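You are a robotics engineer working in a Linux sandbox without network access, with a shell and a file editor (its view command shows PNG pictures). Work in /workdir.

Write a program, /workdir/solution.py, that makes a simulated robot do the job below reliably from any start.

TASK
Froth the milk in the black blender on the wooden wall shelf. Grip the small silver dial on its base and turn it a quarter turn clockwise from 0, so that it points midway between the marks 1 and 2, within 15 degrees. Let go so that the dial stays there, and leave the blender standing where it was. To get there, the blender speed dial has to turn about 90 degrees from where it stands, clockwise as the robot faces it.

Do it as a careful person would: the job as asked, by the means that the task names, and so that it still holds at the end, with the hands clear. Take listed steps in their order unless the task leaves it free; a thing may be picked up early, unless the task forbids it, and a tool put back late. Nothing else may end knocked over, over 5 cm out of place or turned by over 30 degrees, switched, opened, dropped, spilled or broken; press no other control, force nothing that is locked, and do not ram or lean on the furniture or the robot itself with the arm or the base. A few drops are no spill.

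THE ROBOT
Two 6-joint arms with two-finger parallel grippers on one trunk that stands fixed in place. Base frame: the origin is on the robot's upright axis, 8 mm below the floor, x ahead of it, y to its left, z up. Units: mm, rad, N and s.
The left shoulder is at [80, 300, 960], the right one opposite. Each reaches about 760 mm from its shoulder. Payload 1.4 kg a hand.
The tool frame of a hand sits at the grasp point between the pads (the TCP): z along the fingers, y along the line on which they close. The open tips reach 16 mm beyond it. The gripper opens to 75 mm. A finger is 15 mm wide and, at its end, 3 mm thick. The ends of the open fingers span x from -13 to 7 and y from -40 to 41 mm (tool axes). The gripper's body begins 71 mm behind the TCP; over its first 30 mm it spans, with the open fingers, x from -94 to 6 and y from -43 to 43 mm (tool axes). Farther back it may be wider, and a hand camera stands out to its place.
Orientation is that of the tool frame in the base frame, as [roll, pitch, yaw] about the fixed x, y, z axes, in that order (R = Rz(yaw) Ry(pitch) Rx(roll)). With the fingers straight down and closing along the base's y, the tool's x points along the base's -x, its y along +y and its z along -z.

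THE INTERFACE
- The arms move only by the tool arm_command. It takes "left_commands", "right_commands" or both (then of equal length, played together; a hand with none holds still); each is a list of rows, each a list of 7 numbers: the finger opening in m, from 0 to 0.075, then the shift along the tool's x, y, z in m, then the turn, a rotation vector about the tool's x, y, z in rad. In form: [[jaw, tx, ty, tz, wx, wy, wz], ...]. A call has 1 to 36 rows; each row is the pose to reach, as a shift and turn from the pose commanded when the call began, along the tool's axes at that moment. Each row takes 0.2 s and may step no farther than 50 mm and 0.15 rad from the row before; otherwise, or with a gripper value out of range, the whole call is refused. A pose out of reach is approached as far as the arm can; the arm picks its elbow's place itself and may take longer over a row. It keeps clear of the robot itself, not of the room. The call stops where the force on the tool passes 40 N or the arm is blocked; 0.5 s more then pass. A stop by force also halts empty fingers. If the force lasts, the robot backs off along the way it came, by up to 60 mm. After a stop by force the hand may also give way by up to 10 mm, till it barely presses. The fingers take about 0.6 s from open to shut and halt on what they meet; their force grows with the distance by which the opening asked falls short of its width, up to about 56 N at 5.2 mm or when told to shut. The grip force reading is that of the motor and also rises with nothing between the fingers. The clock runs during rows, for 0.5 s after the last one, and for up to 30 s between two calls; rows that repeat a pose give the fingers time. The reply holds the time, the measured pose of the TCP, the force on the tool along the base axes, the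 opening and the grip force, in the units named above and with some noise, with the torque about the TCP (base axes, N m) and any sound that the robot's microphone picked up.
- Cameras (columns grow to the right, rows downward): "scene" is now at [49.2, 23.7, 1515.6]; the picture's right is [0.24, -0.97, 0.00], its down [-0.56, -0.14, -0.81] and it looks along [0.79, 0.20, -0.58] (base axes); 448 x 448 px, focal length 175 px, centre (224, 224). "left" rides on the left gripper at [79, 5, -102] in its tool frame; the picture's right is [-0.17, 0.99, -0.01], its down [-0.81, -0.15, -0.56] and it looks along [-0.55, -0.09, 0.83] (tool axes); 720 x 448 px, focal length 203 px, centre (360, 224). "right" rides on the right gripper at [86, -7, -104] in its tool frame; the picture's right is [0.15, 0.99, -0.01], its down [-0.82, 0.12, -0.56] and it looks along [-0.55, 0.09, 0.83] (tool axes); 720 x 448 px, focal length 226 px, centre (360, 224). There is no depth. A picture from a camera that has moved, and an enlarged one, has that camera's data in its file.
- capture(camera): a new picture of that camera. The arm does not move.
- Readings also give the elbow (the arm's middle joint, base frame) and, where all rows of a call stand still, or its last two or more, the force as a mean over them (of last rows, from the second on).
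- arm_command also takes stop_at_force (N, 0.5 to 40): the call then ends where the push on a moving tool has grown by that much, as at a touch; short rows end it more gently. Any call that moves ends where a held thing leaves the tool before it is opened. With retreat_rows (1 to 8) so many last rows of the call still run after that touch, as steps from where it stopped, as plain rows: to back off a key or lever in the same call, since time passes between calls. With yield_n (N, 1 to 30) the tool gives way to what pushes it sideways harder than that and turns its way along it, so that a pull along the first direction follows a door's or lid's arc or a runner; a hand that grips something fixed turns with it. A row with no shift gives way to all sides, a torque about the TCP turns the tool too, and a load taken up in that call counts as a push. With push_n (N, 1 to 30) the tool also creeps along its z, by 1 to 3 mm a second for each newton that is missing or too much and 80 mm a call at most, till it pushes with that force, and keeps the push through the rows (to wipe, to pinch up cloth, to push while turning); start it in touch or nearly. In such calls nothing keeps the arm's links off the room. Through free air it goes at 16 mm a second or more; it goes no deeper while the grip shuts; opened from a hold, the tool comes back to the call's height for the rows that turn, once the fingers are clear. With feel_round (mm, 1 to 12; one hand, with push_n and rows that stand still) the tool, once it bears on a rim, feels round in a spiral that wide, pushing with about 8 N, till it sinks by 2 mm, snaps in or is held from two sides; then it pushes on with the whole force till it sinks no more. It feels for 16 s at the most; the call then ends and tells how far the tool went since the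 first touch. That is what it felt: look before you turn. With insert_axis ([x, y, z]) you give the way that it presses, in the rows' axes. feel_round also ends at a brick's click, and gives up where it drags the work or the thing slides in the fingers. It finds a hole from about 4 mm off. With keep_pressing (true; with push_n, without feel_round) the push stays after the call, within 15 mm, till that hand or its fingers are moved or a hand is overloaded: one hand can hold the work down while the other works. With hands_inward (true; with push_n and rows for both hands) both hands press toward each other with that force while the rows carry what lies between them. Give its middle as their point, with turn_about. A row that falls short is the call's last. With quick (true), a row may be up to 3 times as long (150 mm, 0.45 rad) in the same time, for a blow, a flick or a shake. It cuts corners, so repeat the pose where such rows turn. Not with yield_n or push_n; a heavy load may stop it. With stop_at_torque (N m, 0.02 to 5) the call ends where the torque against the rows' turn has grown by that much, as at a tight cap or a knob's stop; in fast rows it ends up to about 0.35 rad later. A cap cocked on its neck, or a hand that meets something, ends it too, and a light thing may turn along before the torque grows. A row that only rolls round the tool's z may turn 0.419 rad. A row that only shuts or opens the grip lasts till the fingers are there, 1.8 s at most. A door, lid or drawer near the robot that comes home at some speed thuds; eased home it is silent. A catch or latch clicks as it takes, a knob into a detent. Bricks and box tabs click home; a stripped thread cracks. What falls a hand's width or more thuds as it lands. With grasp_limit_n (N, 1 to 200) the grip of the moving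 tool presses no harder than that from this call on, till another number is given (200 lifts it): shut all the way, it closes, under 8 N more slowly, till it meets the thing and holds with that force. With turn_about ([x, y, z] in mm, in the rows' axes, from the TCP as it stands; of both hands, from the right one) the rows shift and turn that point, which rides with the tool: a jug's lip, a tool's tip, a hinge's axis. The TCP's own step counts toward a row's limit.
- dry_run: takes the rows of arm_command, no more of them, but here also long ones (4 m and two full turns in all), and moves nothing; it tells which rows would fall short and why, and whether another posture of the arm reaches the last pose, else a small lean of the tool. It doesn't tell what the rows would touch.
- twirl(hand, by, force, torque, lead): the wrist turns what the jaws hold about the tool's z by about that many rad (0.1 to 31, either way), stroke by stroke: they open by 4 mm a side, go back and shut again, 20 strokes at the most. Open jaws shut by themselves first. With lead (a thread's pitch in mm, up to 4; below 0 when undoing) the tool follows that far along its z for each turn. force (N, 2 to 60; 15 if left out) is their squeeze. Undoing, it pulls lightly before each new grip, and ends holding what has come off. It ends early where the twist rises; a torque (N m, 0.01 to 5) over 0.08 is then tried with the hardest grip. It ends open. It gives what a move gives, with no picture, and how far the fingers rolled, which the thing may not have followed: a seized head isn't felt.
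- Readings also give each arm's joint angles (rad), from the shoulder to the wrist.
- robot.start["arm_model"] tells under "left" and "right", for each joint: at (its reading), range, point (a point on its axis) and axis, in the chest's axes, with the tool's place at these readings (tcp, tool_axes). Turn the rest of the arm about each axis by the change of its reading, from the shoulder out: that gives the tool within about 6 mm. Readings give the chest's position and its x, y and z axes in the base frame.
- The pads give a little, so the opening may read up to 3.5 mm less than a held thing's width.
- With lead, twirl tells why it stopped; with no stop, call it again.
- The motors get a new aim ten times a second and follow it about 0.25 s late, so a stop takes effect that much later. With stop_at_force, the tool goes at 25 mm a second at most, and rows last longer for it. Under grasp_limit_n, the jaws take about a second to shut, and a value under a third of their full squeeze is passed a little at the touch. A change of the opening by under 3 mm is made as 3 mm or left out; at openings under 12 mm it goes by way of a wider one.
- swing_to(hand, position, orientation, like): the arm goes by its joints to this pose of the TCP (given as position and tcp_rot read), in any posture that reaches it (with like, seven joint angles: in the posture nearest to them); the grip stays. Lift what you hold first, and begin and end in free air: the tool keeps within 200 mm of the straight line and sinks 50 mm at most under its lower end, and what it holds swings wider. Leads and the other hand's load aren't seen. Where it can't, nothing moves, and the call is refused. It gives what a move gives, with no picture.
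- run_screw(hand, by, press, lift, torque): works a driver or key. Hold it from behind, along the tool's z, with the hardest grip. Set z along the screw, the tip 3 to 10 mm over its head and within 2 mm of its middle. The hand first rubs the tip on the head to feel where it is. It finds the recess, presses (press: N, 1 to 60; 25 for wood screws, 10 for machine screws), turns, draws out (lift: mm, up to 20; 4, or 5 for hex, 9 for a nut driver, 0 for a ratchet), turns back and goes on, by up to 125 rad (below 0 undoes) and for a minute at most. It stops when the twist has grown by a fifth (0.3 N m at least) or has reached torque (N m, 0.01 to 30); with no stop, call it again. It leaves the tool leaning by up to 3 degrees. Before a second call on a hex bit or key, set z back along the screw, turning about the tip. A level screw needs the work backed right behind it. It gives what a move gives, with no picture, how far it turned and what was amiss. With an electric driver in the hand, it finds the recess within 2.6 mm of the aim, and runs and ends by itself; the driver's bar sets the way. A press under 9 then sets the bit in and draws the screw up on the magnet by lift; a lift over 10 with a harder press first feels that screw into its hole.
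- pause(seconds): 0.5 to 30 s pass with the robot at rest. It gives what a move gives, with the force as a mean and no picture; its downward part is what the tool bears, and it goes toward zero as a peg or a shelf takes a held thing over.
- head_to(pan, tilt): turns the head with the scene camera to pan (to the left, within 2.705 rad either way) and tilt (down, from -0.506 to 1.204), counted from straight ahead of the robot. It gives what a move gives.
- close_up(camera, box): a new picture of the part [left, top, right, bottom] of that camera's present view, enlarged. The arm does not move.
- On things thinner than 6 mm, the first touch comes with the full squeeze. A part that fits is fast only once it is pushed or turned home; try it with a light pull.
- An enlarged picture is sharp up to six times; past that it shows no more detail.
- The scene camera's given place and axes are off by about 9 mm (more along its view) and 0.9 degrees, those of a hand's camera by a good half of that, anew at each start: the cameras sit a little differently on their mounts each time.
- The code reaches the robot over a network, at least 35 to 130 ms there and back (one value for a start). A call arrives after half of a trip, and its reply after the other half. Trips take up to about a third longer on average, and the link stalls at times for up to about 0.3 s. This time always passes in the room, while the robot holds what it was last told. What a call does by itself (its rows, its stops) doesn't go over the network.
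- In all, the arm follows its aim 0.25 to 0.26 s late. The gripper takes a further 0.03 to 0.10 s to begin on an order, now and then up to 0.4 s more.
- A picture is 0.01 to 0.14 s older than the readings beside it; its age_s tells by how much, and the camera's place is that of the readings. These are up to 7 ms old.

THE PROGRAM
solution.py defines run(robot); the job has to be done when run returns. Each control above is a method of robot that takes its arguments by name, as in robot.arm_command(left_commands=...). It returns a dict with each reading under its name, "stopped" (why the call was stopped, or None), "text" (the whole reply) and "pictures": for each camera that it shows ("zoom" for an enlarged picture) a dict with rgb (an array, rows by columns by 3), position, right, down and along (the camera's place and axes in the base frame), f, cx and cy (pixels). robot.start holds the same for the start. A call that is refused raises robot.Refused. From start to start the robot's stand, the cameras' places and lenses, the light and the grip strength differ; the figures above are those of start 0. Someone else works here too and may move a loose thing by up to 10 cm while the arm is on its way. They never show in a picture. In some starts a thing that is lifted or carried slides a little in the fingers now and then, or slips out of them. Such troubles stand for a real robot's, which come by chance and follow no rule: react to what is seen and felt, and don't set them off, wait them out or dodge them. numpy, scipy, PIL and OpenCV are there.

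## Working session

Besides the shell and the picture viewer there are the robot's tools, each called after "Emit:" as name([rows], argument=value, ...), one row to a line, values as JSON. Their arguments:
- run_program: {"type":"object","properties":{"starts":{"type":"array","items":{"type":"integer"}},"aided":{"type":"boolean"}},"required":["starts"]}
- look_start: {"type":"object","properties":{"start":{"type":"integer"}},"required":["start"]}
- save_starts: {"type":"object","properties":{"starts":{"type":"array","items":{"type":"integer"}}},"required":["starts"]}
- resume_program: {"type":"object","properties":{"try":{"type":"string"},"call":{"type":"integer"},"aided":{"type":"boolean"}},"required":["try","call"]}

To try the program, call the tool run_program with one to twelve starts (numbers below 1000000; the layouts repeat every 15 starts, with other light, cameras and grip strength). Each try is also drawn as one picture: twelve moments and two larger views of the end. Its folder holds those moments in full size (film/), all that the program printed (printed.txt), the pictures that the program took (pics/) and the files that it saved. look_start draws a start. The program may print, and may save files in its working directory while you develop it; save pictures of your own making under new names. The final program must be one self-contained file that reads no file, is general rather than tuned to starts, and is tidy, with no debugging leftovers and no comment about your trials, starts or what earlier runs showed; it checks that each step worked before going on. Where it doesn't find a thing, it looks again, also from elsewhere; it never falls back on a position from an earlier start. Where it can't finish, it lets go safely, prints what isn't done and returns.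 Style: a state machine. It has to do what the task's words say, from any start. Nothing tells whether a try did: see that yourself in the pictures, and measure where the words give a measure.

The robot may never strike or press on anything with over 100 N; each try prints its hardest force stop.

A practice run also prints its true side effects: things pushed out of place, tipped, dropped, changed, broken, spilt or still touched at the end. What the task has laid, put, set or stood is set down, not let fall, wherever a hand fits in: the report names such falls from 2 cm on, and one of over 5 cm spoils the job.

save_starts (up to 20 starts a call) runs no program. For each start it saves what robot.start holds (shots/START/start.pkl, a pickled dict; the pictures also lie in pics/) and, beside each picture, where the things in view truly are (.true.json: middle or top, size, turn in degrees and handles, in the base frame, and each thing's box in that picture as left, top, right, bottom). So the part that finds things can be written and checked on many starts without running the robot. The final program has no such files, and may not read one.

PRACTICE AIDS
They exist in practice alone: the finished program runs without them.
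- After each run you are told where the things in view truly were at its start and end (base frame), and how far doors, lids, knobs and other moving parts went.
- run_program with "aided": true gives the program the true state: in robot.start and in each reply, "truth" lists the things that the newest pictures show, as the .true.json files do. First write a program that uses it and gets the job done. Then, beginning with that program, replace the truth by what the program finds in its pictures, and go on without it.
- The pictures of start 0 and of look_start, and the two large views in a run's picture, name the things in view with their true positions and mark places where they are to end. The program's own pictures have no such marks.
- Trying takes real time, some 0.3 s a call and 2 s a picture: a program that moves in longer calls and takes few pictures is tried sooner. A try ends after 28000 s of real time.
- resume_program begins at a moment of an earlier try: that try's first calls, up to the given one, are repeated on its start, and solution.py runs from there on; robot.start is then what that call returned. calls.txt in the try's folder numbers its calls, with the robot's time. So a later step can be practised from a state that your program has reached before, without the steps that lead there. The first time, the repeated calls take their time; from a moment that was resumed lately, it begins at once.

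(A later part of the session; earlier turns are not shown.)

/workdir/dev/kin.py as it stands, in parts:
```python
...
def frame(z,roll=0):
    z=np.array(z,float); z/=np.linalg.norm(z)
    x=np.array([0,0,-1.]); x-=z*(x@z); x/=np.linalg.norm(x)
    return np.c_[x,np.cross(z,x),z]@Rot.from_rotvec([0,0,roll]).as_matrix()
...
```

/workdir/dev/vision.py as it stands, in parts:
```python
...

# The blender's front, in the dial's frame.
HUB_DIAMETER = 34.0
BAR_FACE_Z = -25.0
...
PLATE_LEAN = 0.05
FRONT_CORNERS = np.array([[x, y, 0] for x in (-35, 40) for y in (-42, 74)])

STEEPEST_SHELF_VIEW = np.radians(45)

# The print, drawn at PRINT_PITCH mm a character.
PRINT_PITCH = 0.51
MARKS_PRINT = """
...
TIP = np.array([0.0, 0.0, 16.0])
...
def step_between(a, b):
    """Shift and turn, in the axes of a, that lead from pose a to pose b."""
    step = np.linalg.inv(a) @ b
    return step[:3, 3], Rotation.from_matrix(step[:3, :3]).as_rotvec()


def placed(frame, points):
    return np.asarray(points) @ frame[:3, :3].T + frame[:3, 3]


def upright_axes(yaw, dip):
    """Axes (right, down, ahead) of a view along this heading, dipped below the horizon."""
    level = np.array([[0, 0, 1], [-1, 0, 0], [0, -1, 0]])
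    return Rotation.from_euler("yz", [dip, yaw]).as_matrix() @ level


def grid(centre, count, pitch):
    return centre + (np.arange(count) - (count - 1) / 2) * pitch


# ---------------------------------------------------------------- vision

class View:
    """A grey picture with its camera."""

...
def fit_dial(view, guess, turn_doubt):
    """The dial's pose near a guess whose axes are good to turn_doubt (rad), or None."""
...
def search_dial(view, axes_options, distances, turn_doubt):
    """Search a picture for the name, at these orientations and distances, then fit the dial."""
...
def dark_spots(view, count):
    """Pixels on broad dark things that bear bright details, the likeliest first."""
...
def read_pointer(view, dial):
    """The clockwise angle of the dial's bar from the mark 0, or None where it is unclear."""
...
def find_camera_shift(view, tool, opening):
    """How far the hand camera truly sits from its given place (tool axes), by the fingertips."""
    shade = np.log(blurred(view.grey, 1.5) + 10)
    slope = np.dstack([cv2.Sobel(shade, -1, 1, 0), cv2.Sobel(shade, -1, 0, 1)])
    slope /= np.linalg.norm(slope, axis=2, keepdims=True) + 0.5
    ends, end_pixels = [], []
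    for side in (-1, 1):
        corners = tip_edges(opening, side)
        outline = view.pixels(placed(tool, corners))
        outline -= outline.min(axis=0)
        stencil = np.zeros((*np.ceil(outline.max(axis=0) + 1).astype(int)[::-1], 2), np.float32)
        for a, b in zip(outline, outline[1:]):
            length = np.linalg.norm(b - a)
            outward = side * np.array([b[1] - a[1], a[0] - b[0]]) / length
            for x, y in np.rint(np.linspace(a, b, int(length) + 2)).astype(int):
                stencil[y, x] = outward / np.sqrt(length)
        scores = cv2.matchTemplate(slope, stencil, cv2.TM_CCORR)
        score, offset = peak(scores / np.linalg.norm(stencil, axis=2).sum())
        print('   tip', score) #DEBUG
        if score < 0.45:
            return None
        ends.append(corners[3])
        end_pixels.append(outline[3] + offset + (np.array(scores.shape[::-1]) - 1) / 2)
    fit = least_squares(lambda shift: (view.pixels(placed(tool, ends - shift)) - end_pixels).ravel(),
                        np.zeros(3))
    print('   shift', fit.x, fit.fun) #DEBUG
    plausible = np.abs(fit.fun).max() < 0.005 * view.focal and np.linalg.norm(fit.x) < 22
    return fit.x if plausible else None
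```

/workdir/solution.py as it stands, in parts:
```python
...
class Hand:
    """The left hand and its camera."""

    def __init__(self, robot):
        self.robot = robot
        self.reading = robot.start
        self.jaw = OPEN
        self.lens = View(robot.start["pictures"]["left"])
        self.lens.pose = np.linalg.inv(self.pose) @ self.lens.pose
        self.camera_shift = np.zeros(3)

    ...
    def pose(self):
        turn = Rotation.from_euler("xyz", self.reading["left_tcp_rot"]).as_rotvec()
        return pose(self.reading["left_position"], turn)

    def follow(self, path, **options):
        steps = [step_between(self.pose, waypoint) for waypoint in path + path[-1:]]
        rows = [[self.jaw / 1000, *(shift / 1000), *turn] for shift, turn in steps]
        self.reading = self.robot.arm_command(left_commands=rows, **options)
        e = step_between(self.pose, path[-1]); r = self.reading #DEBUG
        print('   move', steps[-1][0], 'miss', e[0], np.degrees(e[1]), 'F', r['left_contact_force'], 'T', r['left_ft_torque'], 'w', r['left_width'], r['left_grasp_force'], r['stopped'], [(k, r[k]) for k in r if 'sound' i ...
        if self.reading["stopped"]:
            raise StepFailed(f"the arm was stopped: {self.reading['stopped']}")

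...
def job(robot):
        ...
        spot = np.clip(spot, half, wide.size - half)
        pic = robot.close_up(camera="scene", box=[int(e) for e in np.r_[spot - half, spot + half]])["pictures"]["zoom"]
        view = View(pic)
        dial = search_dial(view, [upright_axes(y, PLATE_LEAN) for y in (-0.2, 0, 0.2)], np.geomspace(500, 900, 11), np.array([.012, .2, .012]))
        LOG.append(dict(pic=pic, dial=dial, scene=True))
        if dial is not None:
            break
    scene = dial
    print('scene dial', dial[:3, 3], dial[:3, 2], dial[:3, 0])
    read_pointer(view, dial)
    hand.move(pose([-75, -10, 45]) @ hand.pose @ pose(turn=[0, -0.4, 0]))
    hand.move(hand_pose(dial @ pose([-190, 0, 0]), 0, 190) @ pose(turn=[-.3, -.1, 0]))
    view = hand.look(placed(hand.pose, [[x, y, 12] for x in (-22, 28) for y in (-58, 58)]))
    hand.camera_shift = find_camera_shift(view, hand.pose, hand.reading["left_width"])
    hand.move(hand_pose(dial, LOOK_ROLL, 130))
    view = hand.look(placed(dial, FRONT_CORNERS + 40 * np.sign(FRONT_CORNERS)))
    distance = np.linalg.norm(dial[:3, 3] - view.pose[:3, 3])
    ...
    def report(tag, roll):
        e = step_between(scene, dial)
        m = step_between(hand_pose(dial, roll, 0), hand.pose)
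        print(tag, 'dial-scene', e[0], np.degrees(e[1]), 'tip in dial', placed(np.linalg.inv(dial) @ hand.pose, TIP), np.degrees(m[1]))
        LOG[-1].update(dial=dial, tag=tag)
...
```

```bash
cd /workdir; cp dev/motion.py dev/motion_old.py
python3 - <<'EOF'
s=open('dev/vision.py').read()
s=s.replace('''# The blender's front, in the dial's frame.
''','''# The job.
GOAL = np.radians(90)
GOAL_TOLERANCE = np.radians(15)
GOOD_ENOUGH = np.radians(6)
GRIP_FORCES = (30, 40, 55, 55)  # N, for the turn and for each correction
MAX_FAILURES = 6

# The hand at the dial. A gap is the distance from the fingertips to the scale plate.
JAW_OPEN = 75.0
GRIP_ROLL = np.radians(-20)  # keeps the gripper's body and camera off the blender's neighbours
LEANS = np.radians([0, 5, 10])  # leaning brings the wrist nearer to the dial's axis, for reach
CLEAR_GAP = 190.0
SIGHT_GAP = 130.0
APPROACH_GAPS = (60.0, 40.0, 27.0, 17.0, 10.0, 4.0)

# Where to look from, in the order of trying.
HEAD_AIMS = ((0.15, 0.45), (0.6, 0.3), (-0.4, 0.3))  # pan, tilt
CALIBRATION_TURNS = ((-0.3, -0.1, 0), (-0.5, -0.1, 0), (-0.4, -0.35, 0), (-0.65, 0.1, 0))
READING_SPOTS = ((GRIP_ROLL, 90.0), (0.1, 75.0), (-0.7, 110.0))  # roll, gap
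STEEPEST_SHELF_VIEW = np.radians(45)

# The blender's front, in the dial's frame.
''',1)
s=s.replace('''
STEEPEST_SHELF_VIEW = np.radians(45)

# The print''','''
# The print''',1)
s=s.replace("if score < 0.45:","if score < 0.55:")
open('dev/vision.py','w').write(s)
EOF
cat > dev/motion.py <<'EOF'


# ---------------------------------------------------------------- the robot

class StepFailed(Exception):
    """A step's check did not pass."""


def close_up(robot, camera, top_left, bottom_right):
    box = [int(edge) for edge in (*top_left, *bottom_right)]
    picture = robot.close_up(camera=camera, box=box)["pictures"]["zoom"]
    LOG.append(dict(pic=picture)) #DEBUG
    return View(picture)


class Hand:
    """The left hand and its camera."""

    def __init__(self, robot):
        self.robot = robot
        self.reading = robot.start
        self.jaw = JAW_OPEN
        self.lens = View(robot.start["pictures"]["left"])
        self.lens.pose = np.linalg.inv(self.pose) @ self.lens.pose
        self.camera_shift = None

    @property
    def pose(self):
        turn = Rotation.from_euler("xyz", self.reading["left_tcp_rot"]).as_rotvec()
        return pose(self.reading["left_position"], turn)

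    @property
    def opening(self):
        return self.reading["left_width"]

    def distance_to(self, goal):
        return np.linalg.norm(goal[:3, 3] - self.pose[:3, 3])

    def rows(self, path):
        """Steps count from the measured pose, so each call also makes up for the joints' sag."""
        steps = [step_between(self.pose, waypoint) for waypoint in path]
        return [[self.jaw / 1000, *(shift / 1000), *turn] for shift, turn in steps]

    def reaches(self, path):
        return "fall short" not in self.robot.dry_run(left_commands=self.rows(path))["text"]

    def follow(self, path, **options):
        self.reading = self.robot.arm_command(left_commands=self.rows(path + path[-1:]), **options)
        e = step_between(self.pose, path[-1]); r = self.reading #DEBUG
        print('   miss', e[0], np.degrees(e[1]), 'F', r['left_contact_force'], 'T', r['left_ft_torque'], 'w', r['left_width'], r['left_grasp_force'], r['stopped'], r.get('heard')) #DEBUG
        if self.reading["stopped"]:
            raise StepFailed(f"the arm was stopped ({self.reading['stopped']})")

    def move(self, goal, stride=25.0):
        """Go straight to a pose, by at most stride mm a row."""
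        start = self.pose
        shift, turn = step_between(start, goal)
        count = int(max(np.linalg.norm(shift) / stride, np.linalg.norm(turn) / 0.1)) + 1
        self.follow([start @ pose(shift * part, turn * part) for part in parts(min(count, 35))])
        if self.distance_to(goal) > 35:
            raise StepFailed("the hand did not get to its place")

    def open(self):
        self.jaw = JAW_OPEN
        self.follow([self.pose] * 4)
        if self.opening < JAW_OPEN - 10:
            raise StepFailed("the jaws did not open")

    def shut(self, force):
        self.jaw = 0.0
        self.follow([self.pose] * 4, grasp_limit_n=force)

    def look(self, points):
        """An enlarged view of these points of the base frame."""
        pixels = np.clip(self.lens.pixels(placed(np.linalg.inv(self.pose), points)),
                         0, self.lens.size)
        view = close_up(self.robot, "left", pixels.min(axis=0), pixels.max(axis=0))
        if self.camera_shift is not None:
            view.pose[:3, 3] += self.pose[:3, :3] @ self.camera_shift
        LOG[-1].update(reading=dict(self.reading), shift=self.camera_shift) #DEBUG
        return view


# ---------------------------------------------------------------- the job

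class State(Enum):
    FIND_DIAL = auto()
    RAISE_HAND = auto()
    CALIBRATE = auto()
    FACE_DIAL = auto()
    READ_DIAL = auto()
    PLAN_TURN = auto()
    APPROACH = auto()
    GRIP = auto()
    TURN = auto()
    RELEASE = auto()
    WITHDRAW = auto()
    RECOVER = auto()
    GIVE_UP = auto()
    END = auto()


class Job:
    """The state machine: each state is the method of its name, which returns the next state."""

    def __init__(self, robot):
        self.robot = robot
        self.hand = Hand(robot)
        self.hand_raised = False
        self.dial = None  # its pose, as last seen
        self.to_go = None  # the clockwise turn still missing, as last read
        self.lean = 0.0
        self.turns = 0
        self.failures = 0

    def run(self):
        state = State.FIND_DIAL
        while state is not State.END:
            print(state.name) #DEBUG
            try:
                state = getattr(self, state.name.lower())()
            except (StepFailed, self.robot.Refused) as trouble:
                print(f"{state.name} failed: {trouble}")
                self.failures += 1
                state = State.RECOVER if self.failures < MAX_FAILURES else State.GIVE_UP

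    # Poses and checks that the states share.

    def before_dial(self, gap, roll=GRIP_ROLL, lean=0.0):
        """The tool's pose with its fingertips about the dial's axis and its camera below."""
        return (self.dial @ pose([0, 0, -gap], [0, 0, np.pi / 2 + roll])
                @ pose(turn=[0, -lean, 0]) @ pose(-TIP))

    def standby(self):
        """The tool's pose clear of the shelf and to the left of the head's line of sight."""
        return pose(-CLEAR_GAP * self.dial[:3, 0]) @ self.before_dial(CLEAR_GAP, roll=0.0)

    def turn_path(self, tool):
        """The poses that carry a tool pose about the dial's axis by the missing turn."""
        held = np.linalg.inv(self.dial) @ tool
        return [self.dial @ pose(turn=[0, 0, self.to_go * part]) @ held
                for part in parts(int(abs(self.to_go) / 0.08) + 1)]

    def look_at_dial(self):
        """Bring the dial's pose up to date; gives the view, or None if the dial is not there."""
        view = self.hand.look(placed(self.dial, FRONT_CORNERS))
        dial = fit_dial(view, self.dial, turn_doubt=0.015)
        if dial is None:
            return None
        self.dial = dial
        self.report() #DEBUG
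        return view

    def report(self): #DEBUG
        e = step_between(self.scene, self.dial) #DEBUG
        print('  dial-scene', e[0], np.degrees(e[1]), 'tip in dial', placed(np.linalg.inv(self.dial) @ self.hand.pose, TIP)) #DEBUG
        LOG[-1].update(dial=self.dial) #DEBUG
    def check_hold(self):
        if abs(self.hand.opening - HUB_DIAMETER) > 5:
            raise StepFailed(f"the jaws, {self.hand.opening:.0f} mm apart, do not hold the dial")

    def back_off(self, gap):
        """Let go and draw the hand back along the dial's axis, to this gap at least."""
        self.hand.open()
        depth = placed(np.linalg.inv(self.dial) @ self.hand.pose, TIP)[2]
        self.hand.move(pose(-max(gap + depth, 0) * self.dial[:3, 2]) @ self.hand.pose, stride=12.0)

    # The states.

    def find_dial(self):
        """Look about with the head, and closely at whatever may be the blender's base."""
        headings = [upright_axes(yaw, PLATE_LEAN) for yaw in (-0.2, 0.0, 0.2)]
        for pan, tilt in HEAD_AIMS:
            self.robot.head_to(pan=pan, tilt=tilt)
            wide = View(self.robot.capture(camera="scene")["pictures"]["scene"])
            half = 0.17 * wide.focal
            for spot in np.clip(dark_spots(wide, 4), half, wide.size - half):
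                view = close_up(self.robot, "scene", spot - half, spot + half)
                dial = search_dial(view, headings, np.geomspace(500, 900, 11),
                                   turn_doubt=np.array([0.012, 0.2, 0.012]))
                if dial is not None:
                    self.dial = dial
                    self.scene = dial; print('  scene dial', dial[:3, 3], dial[:3, 2]) #DEBUG
                    return State.CALIBRATE if self.hand_raised else State.RAISE_HAND
        raise StepFailed("the blender's dial is nowhere in sight")

    def raise_hand(self):
        """Draw the hand in from under the shelf, then bring it up with the fingers level."""
        self.hand.move(pose([-75, -10, 45]) @ self.hand.pose @ pose(turn=[0, -0.4, 0]))
        self.hand_raised = True
        self.hand.move(self.standby())
        return State.CALIBRATE

    def calibrate(self):
        """Find how the camera sits on the hand, from the fingertips held against the wall."""
        around_tips = [[x, y, 12] for x in (-22, 28) for y in (-58, 58)]
        for turn in CALIBRATION_TURNS:
            if self.hand.camera_shift is None:
                self.hand.move(self.standby() @ pose(turn=turn))
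                view = self.hand.look(placed(self.hand.pose, around_tips))
                self.hand.camera_shift = find_camera_shift(view, self.hand.pose, self.hand.opening)
        if self.hand.camera_shift is None:
            raise StepFailed("the hand camera does not make out the fingertips")
        return State.FACE_DIAL

    def face_dial(self):
        """Find the dial anew with the hand camera, which ties it to the fingers."""
        self.hand.move(self.before_dial(SIGHT_GAP))
        view = self.hand.look(placed(self.dial, FRONT_CORNERS + 40 * np.sign(FRONT_CORNERS)))
        rolls = [(self.dial @ pose(turn=[0, 0, roll]))[:3, :3] for roll in grid(0, 4, 0.08)]
        distance = np.linalg.norm(self.dial[:3, 3] - view.pose[:3, 3])
        dial = search_dial(view, rolls, distance * 1.06 ** np.arange(-3, 4), turn_doubt=0.06)
        if dial is None:
            raise StepFailed("the hand camera does not see the dial")
        self.dial = dial
        self.report() #DEBUG
        return State.READ_DIAL

    def read_dial(self):
        """Read where the dial points and decide whether it has to be turned."""
        for roll, gap in READING_SPOTS:
            self.hand.move(self.before_dial(gap, roll), stride=8.0)
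            view = self.look_at_dial()
            pointer = None if view is None else read_pointer(view, self.dial)
            if pointer is not None:
                break
        else:
            raise StepFailed("the dial cannot be read")
        self.to_go = GOAL - pointer
        if abs(self.to_go) <= GOOD_ENOUGH:
            return State.WITHDRAW
        if self.turns < len(GRIP_FORCES):
            return State.PLAN_TURN
        return State.WITHDRAW if abs(self.to_go) < GOAL_TOLERANCE else State.GIVE_UP

    def plan_turn(self):
        """Choose the least lean of the hand with which the whole turn is in reach."""
        for lean in LEANS:
            grip = self.before_dial(APPROACH_GAPS[-1], lean=lean)
            if self.hand.reaches([grip] + self.turn_path(grip)):
                self.lean = lean
                print('  lean', lean) #DEBUG
                return State.APPROACH
        raise StepFailed("the dial is out of reach")

    def approach(self):
        """Close in step by step, lined up ever more finely by a picture after each step."""
        for gap in APPROACH_GAPS:
            for _ in range(5):
                self.hand.move(self.before_dial(gap, lean=self.lean), stride=6.0)
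                if self.look_at_dial() is None:
                    raise StepFailed("the dial is no longer where it was")
                if self.hand.distance_to(self.before_dial(gap, lean=self.lean)) < 1.5 + gap / 4:
                    break
            else:
                raise StepFailed("the fingers do not line up with the dial")
        return State.GRIP

    def grip(self):
        self.hand.shut(GRIP_FORCES[self.turns])
        self.check_hold()
        self.look_at_dial() #DEBUG
        return State.TURN

    def turn(self):
        path = self.turn_path(self.hand.pose)
        self.to_go = None
        self.turns += 1
        self.hand.follow(path)
        self.hand.look(placed(self.dial, FRONT_CORNERS)) #DEBUG
        self.check_hold()
        return State.RELEASE

    def release(self):
        self.back_off(SIGHT_GAP)
        return State.FACE_DIAL

    def withdraw(self):
        self.back_off(CLEAR_GAP)
        print(f"Done: the dial stays {np.degrees(GOAL - self.to_go):.0f} degrees clockwise from 0.")
        return State.END

    def recover(self):
        """Get the hand out of the way, so that the head can look again."""
        if self.hand_raised:
            self.back_off(CLEAR_GAP)
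            self.hand.move(self.standby())
        return State.FIND_DIAL

    def give_up(self):
        try:
            if self.hand_raised:
                self.back_off(CLEAR_GAP)
        except (StepFailed, self.robot.Refused) as trouble:
            print(f"Not done: the hand may not be clear of the blender, as {trouble}.")
        if self.to_go is None or abs(self.to_go) >= GOAL_TOLERANCE:
            print("Not done: the dial was not seen to point midway between 1 and 2.")
        return State.END


def run(robot):
    np.set_printoptions(precision=2, suppress=True, linewidth=200) #DEBUG
    Job(robot).run()
    import pickle; pickle.dump(LOG, open('log.pkl', 'wb')) #DEBUG
LOG = [] #DEBUG
EOF
python3 - <<'EOF'
s=open('/workdir/dev/vision.py').read()
s=s.replace('''    return centre + (np.arange(count) - (count - 1) / 2) * pitch
''','''    return centre + (np.arange(count) - (count - 1) / 2) * pitch


def parts(count):
    """The shares of a way that lie behind after each of so many even steps."""
    return np.arange(1, count + 1) / count
''',1)
open('/workdir/dev/vision.py','w').write(s)
EOF
cat dev/vision.py dev/motion.py > solution.py; python3 -c "import solution"
```

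```text
(no output)
```

Emit:
run_program(starts=[8,13,9])

```text
start 8: the program ran to its end; ended at 49 s after 36 calls; force stops 0; side effects: none; picture: runs/008_start8/film.png
truly, at the start (base frame, mm): blender speed dial middle [597.0, 135.0, 1210.0], turned to 0.0 degrees (shut 0.0, open 120.0); air fryer timer dial middle [396.0, -274.0, 945.0], turned to 0.0 degrees (shut 0.0, open 270.0); air fryer basket middle [448.0, -229.0, 817.0], slid to 0.0 (shut 0.0, open 125.0); air fryer temperature dial middle [396.0, -184.0, 945.0], turned to 0.0 degrees (shut 0.0, open 270.0); air fryer middle [510.0, -229.0, 872.0], turned -90.0 degrees; black chocolate jug middle [623.0, 290.0, 1184.0], turned -140.0 degrees; steel tray middle [618.0, -230.0, 736.0], turned -90.0 degrees; checked cloth middle [463.0, -27.0, 676.0], its own corners [[454.0, 20.0, 622.0], [442.0, -72.0, 618.0], [477.0, -73.0, 621.0], [495.0, 22.0, 619.0]], 27% lying open; tall steel cup middle [619.0, -32.0, 749.0], turned 0.0 degrees; kettle switch middle [619.0, -323.0, 1163.0], turned to 0.0 degrees (shut 0.0, open 14.0); right sink door middle [499.0, 521.0, 512.0], turned to 0.0 degrees (shut 0.0, open 54.0)
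truly, at the end (base frame, mm): blender speed dial middle [597.0, 135.0, 1210.0], turned to 88.9 degrees (shut 0.0, open 120.0); air fryer timer dial middle [396.0, -274.0, 945.0], turned to 0.0 degrees (shut 0.0, open 270.0); air fryer basket middle [448.0, -229.0, 817.0], slid to 0.0 (shut 0.0, open 125.0); air fryer temperature dial middle [396.0, -184.0, 945.0], turned to 0.0 degrees (shut 0.0, open 270.0); black chocolate jug middle [623.0, 290.0, 1184.0], turned -140.0 degrees; air fryer middle [510.0, -229.0, 872.0], turned -90.0 degrees; blender middle [690.0, 134.0, 1201.0], turned -90.0 degrees; blender jug middle [689.0, 109.0, 1378.0], turned -90.0 degrees; cream measuring jug middle [645.0, -55.0, 1174.0], turned 158.0 degrees; blender lid middle [689.0, 134.0, 1488.0], turned -90.0 degrees; steel tray middle [618.0, -230.0, 736.0], turned -90.0 degrees; kettle switch middle [619.0, -323.0, 1163.0], turned to 0.0 degrees (shut 0.0, open 14.0); checked cloth middle [463.0, -27.0, 676.0], its own corners [[454.0, 20.0, 622.0], [442.0, -72.0, 618.0], [477.0, -73.0, 621.0], [495.0, 22.0, 619.0]], 27% lying open
truly, parts that move: blender speed dial turns from 0 (shut) to 120 (open) degrees: 0 at the start, 0 to 88.9 on the way, 88.9 at the end; air fryer timer dial turns from 0 (shut) to 270 (open) degrees: 0 at the start, 0 to 0 on the way, 0 at the end; air fryer basket slides from 0 (shut) to 125 (open) mm: 0 at the start, 0 to 0 on the way, 0 at the end; air fryer temperature dial turns from 0 (shut) to 270 (open) degrees: 0 at the start, 0 to 0 on the way, 0 at the end; kettle switch turns from 0 (shut) to 14 (open) degrees: 0 at the start, 0 to 0 on the way, 0 at the end; right sink door turns from 0 (shut) to 54 (open) degrees: 0 at the start, 0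 to 0 on the way, 0 at the end; kettle lid turns from 0 (shut) to 82 (open) degrees: -0 at the start, -0 to -0 on the way, -0 at the end
 -2.17 -40.12]
   miss [-0.1   1.2   0.41] [0.03 0.25 0.31] F [-4.1, 1.3, -2.5] T [0.02, 0.09, 0.03] w 75.0 0.2 None None
   fit [0.98 0.98 0.99 0.98 0.98] [0.01 0.01 0.01 0.02 0.  ]
  dial-scene [ 4.51 -2.15  6.98] [ 0.09 -0.29 -0.31] tip in dial [  0.97  -0.43 -27.03]
   miss [ 2.3   1.19 -1.39] [-0.02  0.54 -0.03] F [-4.3, 0.7, -2.9] T [-0.05, 0.0, 0.05] w 75.0 0.0 None None
   fit [0.98 0.98 0.99 0.98 0.98] [0.02 0.02 0.01 0.02 0.  ]
  dial-scene [ 4.12 -2.26  6.86] [ 0.09 -0.29 -0.3 ] tip in dial [  0.68  -2.6  -15.51]
   miss [ 2.25  0.18 -0.72] [-0.31  0.21  0.06] F [-6.1, 2.7, -5.1] T [-0.03, -0.09, 0.04] w 75.0 0.1 None None
   fit [0.96 0.98 0.99 0.98 0.98] [0.02 0.01 0.01 0.02 0.  ]
  dial-scene [ 4.14 -2.12  6.75] [ 0.06 -0.26 -0.3 ] tip in dial [-0.56 -2.4  -9.18]
   miss [-1.41 -0.09  0.77] [-0.04 -0.2  -0.14] F [-4.5, 0.5, -3.6] T [0.0, -0.06, 0.03] w 75.0 0.2 None None
   fit [0.95 0.98 0.99 0.98 0.98] [0.02 0.01 0.02 0.02 0.01]
  dial-scene [ 3.84 -2.28  6.72] [ 0.07 -0.28 -0.34] tip in dial [ 0.72  1.56 -4.75]
GRIP
   miss [-0.4  -0.35 -0.13] [-0.01 -0.29 -0.05] F [-2.7, 0.2, 0.2] T [0.04, 0.03, 0.08] w 33.0 27.4 None None
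   fit [0.46 0.98 0.99 0.98 0.98] [0.01 0.01 0.02 0.  ]
  dial-scene [ 3.73 -2.51  6.59] [ 0.22 -0.31 -0.3 ] tip in dial [ 0.67  2.35 -4.5 ]
TURN
   miss [ 1.65  0.92 -0.13] [-0.82  0.31  0.78] F [-0.4, -1.0, 1.4] T [-0.02, -0.15, 0.07] w 32.8 26.7 None click
RELEASE
   miss [ 0.15 -1.01  0.06] [ 0.21  0.21 -0.13] F [1.1, -1.3, 2.3] T [-0.02, 0.1, -0.01] w 75.0 0.1 None None
   miss [ 0.65  1.79 -5.4 ] [ 0.48 -0.25 -0.5 ] F [3.1, -1.8, 0.8] T [0.02, -0.03, -0.06] w 75.0 0.1 None None
FACE_DIAL
   miss [-1.01 -0.59  1.82] [ 0.55  0.01 -0.6 ] F [1.2, -2.4, 0.6] T [0.03, 0.01, 0.03] w 75.0 0.1 None None
   fit [0.93 0.95 0.95 0.96 0.95] [0.02 0.02 0.01 0.02 0.02]
  dial-scene [ 4.63 -1.15  8.64] [ 0.03 -0.43 -0.34] tip in dial [  -1.54    0.26 -133.85]
READ_DIAL
   miss [-3.35 -3.71  3.04] [-0.02 -0.62 -0.36] F [-3.4, 0.0, -2.6] T [0.08, 0.02, 0.03] w 75.0 0.1 None None
   fit [0.98 0.98 0.99 0.99 0.98] [0.01 0.01 0.01 0.02 0.  ]
  dial-scene [ 4.8  -1.78  8.21] [ 0.07 -0.39 -0.36] tip in dial [ -2.42   5.11 -92.66]
   pointer 89.0 0.24726184 0.03446988
WITHDRAW
   miss [-0.09 -0.03 -0.01] [ 0. -0.  0.] F [-2.3, 0.5, -2.6] T [0.08, 0.04, 0.02] w 75.0 0.0 None None
   miss [ 5.63  3.76 -3.63] [-0.63  0.88  0.78] F [2.7, -0.2, 1.8] T [0.05, -0.02, -0.03] w 75.0 0.1 None None
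Done: the dial stays 89 degrees clockwise from 0.

start 13: the program ran to its end; ended at 49 s after 36 calls; force stops 0; side effects: none; picture: runs/008_start13/film.png
truly, at the start (base frame, mm): blender speed dial middle [641.0, 98.0, 1224.0], turned to 0.0 degrees (shut 0.0, open 120.0); air fryer timer dial middle [445.0, -313.0, 960.0], turned to 0.0 degrees (shut 0.0, open 270.0); air fryer temperature dial middle [444.0, -223.0, 960.0], turned to 0.0 degrees (shut 0.0, open 270.0); air fryer basket middle [496.0, -268.0, 831.0], slid to 0.0 (shut 0.0, open 125.0); air fryer middle [559.0, -267.0, 886.0], turned -90.0 degrees; checked cloth middle [509.0, -66.0, 690.0], its own corners [[499.0, -18.0, 636.0], [488.0, -111.0, 632.0], [524.0, -111.0, 636.0], [540.0, -16.0, 634.0]], 27% lying open; steel tray middle [667.0, -267.0, 750.0], turned -90.0 degrees; black chocolate jug middle [662.0, 275.0, 1195.0], turned -177.0 degrees; right sink door middle [538.0, 483.0, 527.0], turned to 0.0 degrees (shut 0.0, open 54.0); tall steel cup middle [665.0, -69.0, 761.0], turned 0.0 degrees
truly, at the end (base frame, mm): blender speed dial middle [641.0, 98.0, 1224.0], turned to 90.7 degrees (shut 0.0, open 120.0); air fryer timer dial middle [445.0, -313.0, 960.0], turned to 0.0 degrees (shut 0.0, open 270.0); air fryer temperature dial middle [444.0, -223.0, 960.0], turned to 0.0 degrees (shut 0.0, open 270.0); air fryer basket middle [496.0, -268.0, 831.0], slid to 0.0 (shut 0.0, open 125.0); air fryer middle [559.0, -267.0, 886.0], turned -90.0 degrees; blender middle [734.0, 99.0, 1215.0], turned -90.0 degrees; black chocolate jug middle [662.0, 275.0, 1195.0], turned -177.0 degrees; blender jug middle [733.0, 74.0, 1393.0], turned -90.0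 degrees; cream measuring jug middle [692.0, -102.0, 1183.0], turned -162.0 degrees; checked cloth middle [509.0, -66.0, 690.0], its own corners [[499.0, -18.0, 636.0], [488.0, -111.0, 632.0], [524.0, -111.0, 636.0], [540.0, -16.0, 634.0]], 27% lying open; blender lid middle [733.0, 99.0, 1502.0], turned -90.0 degrees; steel tray middle [667.0, -267.0, 750.0], turned -90.0 degrees; tall steel cup middle [665.0, -69.0, 761.0], turned 0.0 degrees
truly, parts that move: blender speed dial turns from 0 (shut) to 120 (open) degrees: 0 at the start, 0 to 90.7 on the way, 90.7 at the end; air fryer timer dial turns from 0 (shut) to 270 (open) degrees: 0 at the start, 0 to 0 on the way, 0 at the end; air fryer temperature dial turns from 0 (shut) to 270 (open) degrees: 0 at the start, 0 to 0 on the way, 0 at the end; air fryer basket slides from 0 (shut) to 125 (open) mm: 0 at the start, 0 to 0 on the way, 0 at the end; right sink door turns from 0 (shut) to 54 (open) degrees: 0 at the start, 0 to 0 on the way, 0 at the end; kettle lid turns from 0 (shut) to 82 (open) degrees: -0 at the start, -0 to -0 on the way, -0 at the end
0.34 -39.15]
   miss [1.71 0.81 0.68] [-0.06  0.2   0.32] F [-0.8, -0.1, 1.3] T [0.05, 0.07, 0.01] w 75.0 0.0 None None
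   fit [0.97 0.97 0.98 0.98 0.98] [0.02 0.01 0.02 0.02 0.  ]
  dial-scene [-7.1  -9.25  4.71] [ 1.41 -1.93 -1.63] tip in dial [ -0.47  -2.18 -27.18]
   miss [-0.9   0.9  -0.94] [0.08 0.11 0.25] F [-8.9, 4.2, -6.5] T [-0.08, -0.04, -0.02] w 75.0 0.0 None None
   fit [0.98 0.97 0.98 0.98 0.98] [0.01 0.01 0.01 0.02 0.  ]
  dial-scene [-6.55 -8.73  4.35] [ 1.38 -1.91 -1.57] tip in dial [  0.61  -0.02 -15.67]
   miss [ 1.35 -1.35  0.3 ] [-0.13  0.09  0.3 ] F [-10.6, 4.7, -7.8] T [-0.1, -0.05, 0.04] w 75.0 0.0 None None
   fit [0.96 0.97 0.99 0.98 0.98] [0.02 0.02 0.02 0.03 0.  ]
  dial-scene [-6.88 -8.69  4.55] [ 1.39 -1.89 -1.56] tip in dial [ -1.39  -0.87 -10.51]
   miss [ 0.26  0.67 -0.53] [ 0.01  0.06 -0.09] F [-6.2, 2.6, -4.5] T [-0.07, -0.06, 0.03] w 75.0 0.1 None None
   fit [0.93 0.97 0.99 0.98 0.98] [0.03 0.02 0.03 0.03 0.01]
  dial-scene [-6.19 -8.59  4.1 ] [ 1.4  -1.9  -1.53] tip in dial [-0.14 -0.6  -2.99]
GRIP
   miss [-0.07 -0.32 -0.72] [ 0.07 -0.04 -0.06] F [-4.6, 0.3, 0.0] T [-0.05, -0.05, 0.01] w 33.3 28.2 None None
   fit [0.72 0.97 0.99 0.98 0.98] [0.01 0.01 0.02 0.03 0.01]
  dial-scene [-6.55 -8.72  4.3 ] [ 1.51 -1.96 -1.52] tip in dial [-0.08 -0.29 -2.48]
TURN
   miss [-0.01  2.53  2.65] [-0.76 -0.43 -0.71] F [1.2, -3.5, 4.1] T [0.0, 0.41, -0.14] w 33.0 28.5 None click
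RELEASE
   miss [ 0.45 -1.36 -0.86] [0.3  0.28 0.22] F [-2.0, 0.4, 0.5] T [0.08, 0.06, 0.04] w 74.7 0.1 None None
   miss [-1.53  6.5  -6.54] [-0.63 -0.03 -0.69] F [3.1, -2.3, 2.2] T [0.09, 0.06, -0.06] w 74.7 0.0 None None
FACE_DIAL
   miss [0.75 0.91 1.46] [0.07 0.36 0.38] F [0.2, -1.3, -0.9] T [0.03, -0.08, 0.02] w 74.7 0.1 None None
   fit [0.94 0.92 0.94 0.94 0.93] [0.   0.   0.01 0.02 0.01]
  dial-scene [-10.9  -10.63   6.02] [ 1.35 -2.11 -1.93] tip in dial [   4.39    1.3  -133.39]
READ_DIAL
   miss [ 4.1  -1.66  3.71] [-0.08  0.75  0.16] F [-3.2, 0.5, -3.0] T [0.0, -0.05, 0.02] w 74.7 0.1 None None
   fit [0.97 0.98 0.99 0.98 0.98] [0.01 0.01 0.01 0.02 0.01]
  dial-scene [ -9.09 -10.17   5.68] [ 1.33 -2.05 -1.78] tip in dial [ -4.68  -3.91 -93.36]
   pointer 90.0 0.20055573 0.015767653
WITHDRAW
   miss [ 0. -0.  0.] [-0. -0. -0.] F [-2.4, 1.2, -3.6] T [0.0, -0.07, 0.06] w 74.7 0.0 None None
   miss [ 0.9   3.08 -4.9 ] [-0.27 -0.11  0.11] F [2.5, -1.3, 2.9] T [-0.02, -0.06, -0.06] w 74.7 0.1 None None
Done: the dial stays 90 degrees clockwise from 0.

start 9: the program ran to its end; ended at 50 s after 36 calls; force stops 0; side effects: none; picture: runs/008_start9/film.png
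truly, at the start (base frame, mm): blender speed dial middle [633.0, 128.0, 1214.0], turned to 0.0 degrees (shut 0.0, open 120.0); air fryer timer dial middle [388.0, -256.0, 950.0], turned to 0.0 degrees (shut 0.0, open 270.0); air fryer basket middle [445.0, -217.0, 821.0], slid to 0.0 (shut 0.0, open 125.0); air fryer temperature dial middle [398.0, -166.0, 950.0], turned to 0.0 degrees (shut 0.0, open 270.0); air fryer middle [507.0, -224.0, 876.0], turned -97.0 degrees; steel tray middle [614.0, -237.0, 741.0], turned -97.0 degrees; checked cloth middle [482.0, -18.0, 680.0], its own corners [[478.0, 30.0, 626.0], [456.0, -61.0, 622.0], [491.0, -65.0, 626.0], [519.0, 28.0, 624.0]], 27% lying open; black chocolate jug middle [660.0, 281.0, 1186.0], turned -169.0 degrees; kettle switch middle [605.0, -330.0, 1168.0], turned to 0.0 degrees (shut 0.0, open 14.0); tall steel cup middle [637.0, -40.0, 754.0], turned -7.0 degrees
truly, at the end (base frame, mm): blender speed dial middle [633.0, 128.0, 1214.0], turned to 89.3 degrees (shut 0.0, open 120.0); air fryer timer dial middle [388.0, -256.0, 950.0], turned to 0.0 degrees (shut 0.0, open 270.0); air fryer basket middle [445.0, -217.0, 821.0], slid to 0.0 (shut 0.0, open 125.0); air fryer temperature dial middle [398.0, -166.0, 950.0], turned to 0.0 degrees (shut 0.0, open 270.0); black chocolate jug middle [660.0, 281.0, 1186.0], turned -169.0 degrees; air fryer middle [507.0, -224.0, 876.0], turned -97.0 degrees; blender middle [725.0, 117.0, 1205.0], turned -97.0 degrees; blender jug middle [722.0, 92.0, 1383.0], turned -97.0 degrees; cream measuring jug middle [631.0, -88.0, 1178.0], turned -166.0 degrees; steel tray middle [614.0, -237.0, 741.0], turned -97.0 degrees; blender lid middle [725.0, 117.0, 1493.0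], turned -97.0 degrees; blender plug middle [827.0, 55.0, 1220.0], turned -97.0 degrees; kettle switch middle [605.0, -330.0, 1168.0], turned to 0.0 degrees (shut 0.0, open 14.0)
truly, parts that move: blender speed dial turns from 0 (shut) to 120 (open) degrees: 0 at the start, 0 to 89.3 on the way, 89.3 at the end; air fryer timer dial turns from 0 (shut) to 270 (open) degrees: 0 at the start, 0 to 0 on the way, 0 at the end; air fryer basket slides from 0 (shut) to 125 (open) mm: 0 at the start, 0 to 0 on the way, 0 at the end; air fryer temperature dial turns from 0 (shut) to 270 (open) degrees: 0 at the start, 0 to 0 on the way, 0 at the end; kettle switch turns from 0 (shut) to 14 (open) degrees: 0 at the start, 0 to 0 on the way, 0 at the end; kettle lid turns from 0 (shut) to 82 (open) degrees: -0 at the start, -0 to -0 on the way, -0 at the end
[-0.37  1.59  0.98] [-0.03  0.06  0.27] F [-4.8, 1.4, -2.2] T [0.04, 0.0, 0.04] w 75.0 0.1 None None
   fit [0.97 0.98 0.99 0.98 0.98] [0.01 0.01 0.01 0.02 0.  ]
  dial-scene [  1.66 -12.38   3.44] [ 1.46 -0.   -1.41] tip in dial [  1.81  -0.57 -27.78]
   miss [ 1.52 -0.19 -1.21] [-0.22  0.46  0.32] F [-5.0, 1.7, -2.6] T [-0.04, -0.06, 0.02] w 75.0 0.0 None None
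   fit [0.98 0.98 0.99 0.98 0.99] [0.01 0.01 0.02 0.02 0.  ]
  dial-scene [  1.95 -12.2    3.29] [ 1.45 -0.   -1.4 ] tip in dial [ -0.98  -1.69 -15.64]
   miss [-0.61  0.06  0.01] [ 0.02 -0.21  0.12] F [-5.1, 1.6, -3.6] T [-0.02, -0.1, 0.01] w 75.0 0.1 None None
   fit [0.98 0.98 0.99 0.98 0.98] [0.02 0.01 0.02 0.02 0.01]
  dial-scene [  2.27 -11.99   3.28] [ 1.44 -0.01 -1.38] tip in dial [ -0.04   0.39 -10.01]
   miss [-0.69  0.36  0.7 ] [ 0.05 -0.09 -0.03] F [-5.6, 1.5, -2.1] T [-0.04, 0.0, 0.03] w 75.0 0.1 None None
   fit [0.97 0.98 0.99 0.98 0.98] [0.01 0.01 0.02 0.02 0.  ]
  dial-scene [  1.78 -11.93   3.03] [ 1.44  0.   -1.37] tip in dial [ 1.06  0.51 -4.45]
GRIP
   miss [ 1.96  0.25 -0.61] [ 0.2   0.16 -0.16] F [-2.4, 0.7, -1.0] T [0.1, 0.03, 0.06] w 32.9 27.6 None None
   fit [0.84 0.98 0.99 0.98 0.98] [0.09 0.01 0.02 0.02 0.  ]
  dial-scene [  2.54 -11.83   2.6 ] [ 1.52 -0.1  -1.39] tip in dial [-0.21 -1.55 -3.4 ]
TURN
   miss [-0.71  1.3   1.46] [-1.01 -0.    0.51] F [-0.9, 0.3, 1.9] T [-0.04, -0.15, -0.01] w 32.9 27.7 None click
RELEASE
   miss [ 0.02 -0.11 -0.2 ] [-0.04  0.09 -0.52] F [-2.6, 0.7, -0.2] T [0.01, 0.12, 0.03] w 74.7 0.0 None None
   miss [-1.85  6.37 -6.13] [-0.27  0.1  -0.18] F [2.9, -1.7, 1.7] T [0.01, 0.05, -0.02] w 74.7 0.1 None None
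FACE_DIAL
   miss [1.31 1.6  0.73] [ 0.07  0.65 -0.51] F [3.3, -0.8, 3.7] T [0.08, 0.03, -0.04] w 74.7 0.0 None None
   fit [0.95 0.94 0.95 0.96 0.95] [0.   0.01 0.02 0.02 0.01]
  dial-scene [  1.34 -15.29   4.4 ] [ 1.54 -0.19 -1.65] tip in dial [   1.89    1.47 -132.63]
READ_DIAL
   miss [ 2.78 -1.35  3.7 ] [0.32 0.54 0.26] F [-3.9, 1.3, -3.7] T [-0.01, -0.04, 0.03] w 74.7 0.1 None None
   fit [0.98 0.98 0.99 0.99 0.98] [0.01 0.01 0.   0.01 0.01]
  dial-scene [  1.5  -14.01   4.44] [ 1.46 -0.18 -1.53] tip in dial [ -2.43  -3.37 -93.74]
   pointer 89.0 0.22967128 0.023662698
WITHDRAW
   miss [ 0. -0. -0.] [-0.  0.  0.] F [-2.9, 1.1, -3.5] T [0.04, -0.05, 0.05] w 74.7 0.1 None None
   miss [ 2.53  1.04 -4.38] [-0.4  -0.    0.11] F [2.8, -0.5, 2.1] T [0.0, -0.05, -0.06] w 74.7 0.0 None None
Done: the dial stays 89 degrees clockwise from 0.
```

```bash
cd /workdir; cat >> dev/motion.py <<'EOF'
import builtins #DEBUG
def print(*a): #DEBUG
    with open('debug.txt', 'a') as f: builtins.print(*a, file=f) #DEBUG
    if any(w in str(a[0]) for w in ('one:', 'failed')): builtins.print(*a) #DEBUG
EOF
cat dev/vision.py dev/motion.py > solution.py; python3 -c "import solution"
```

```text
(no output)
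```

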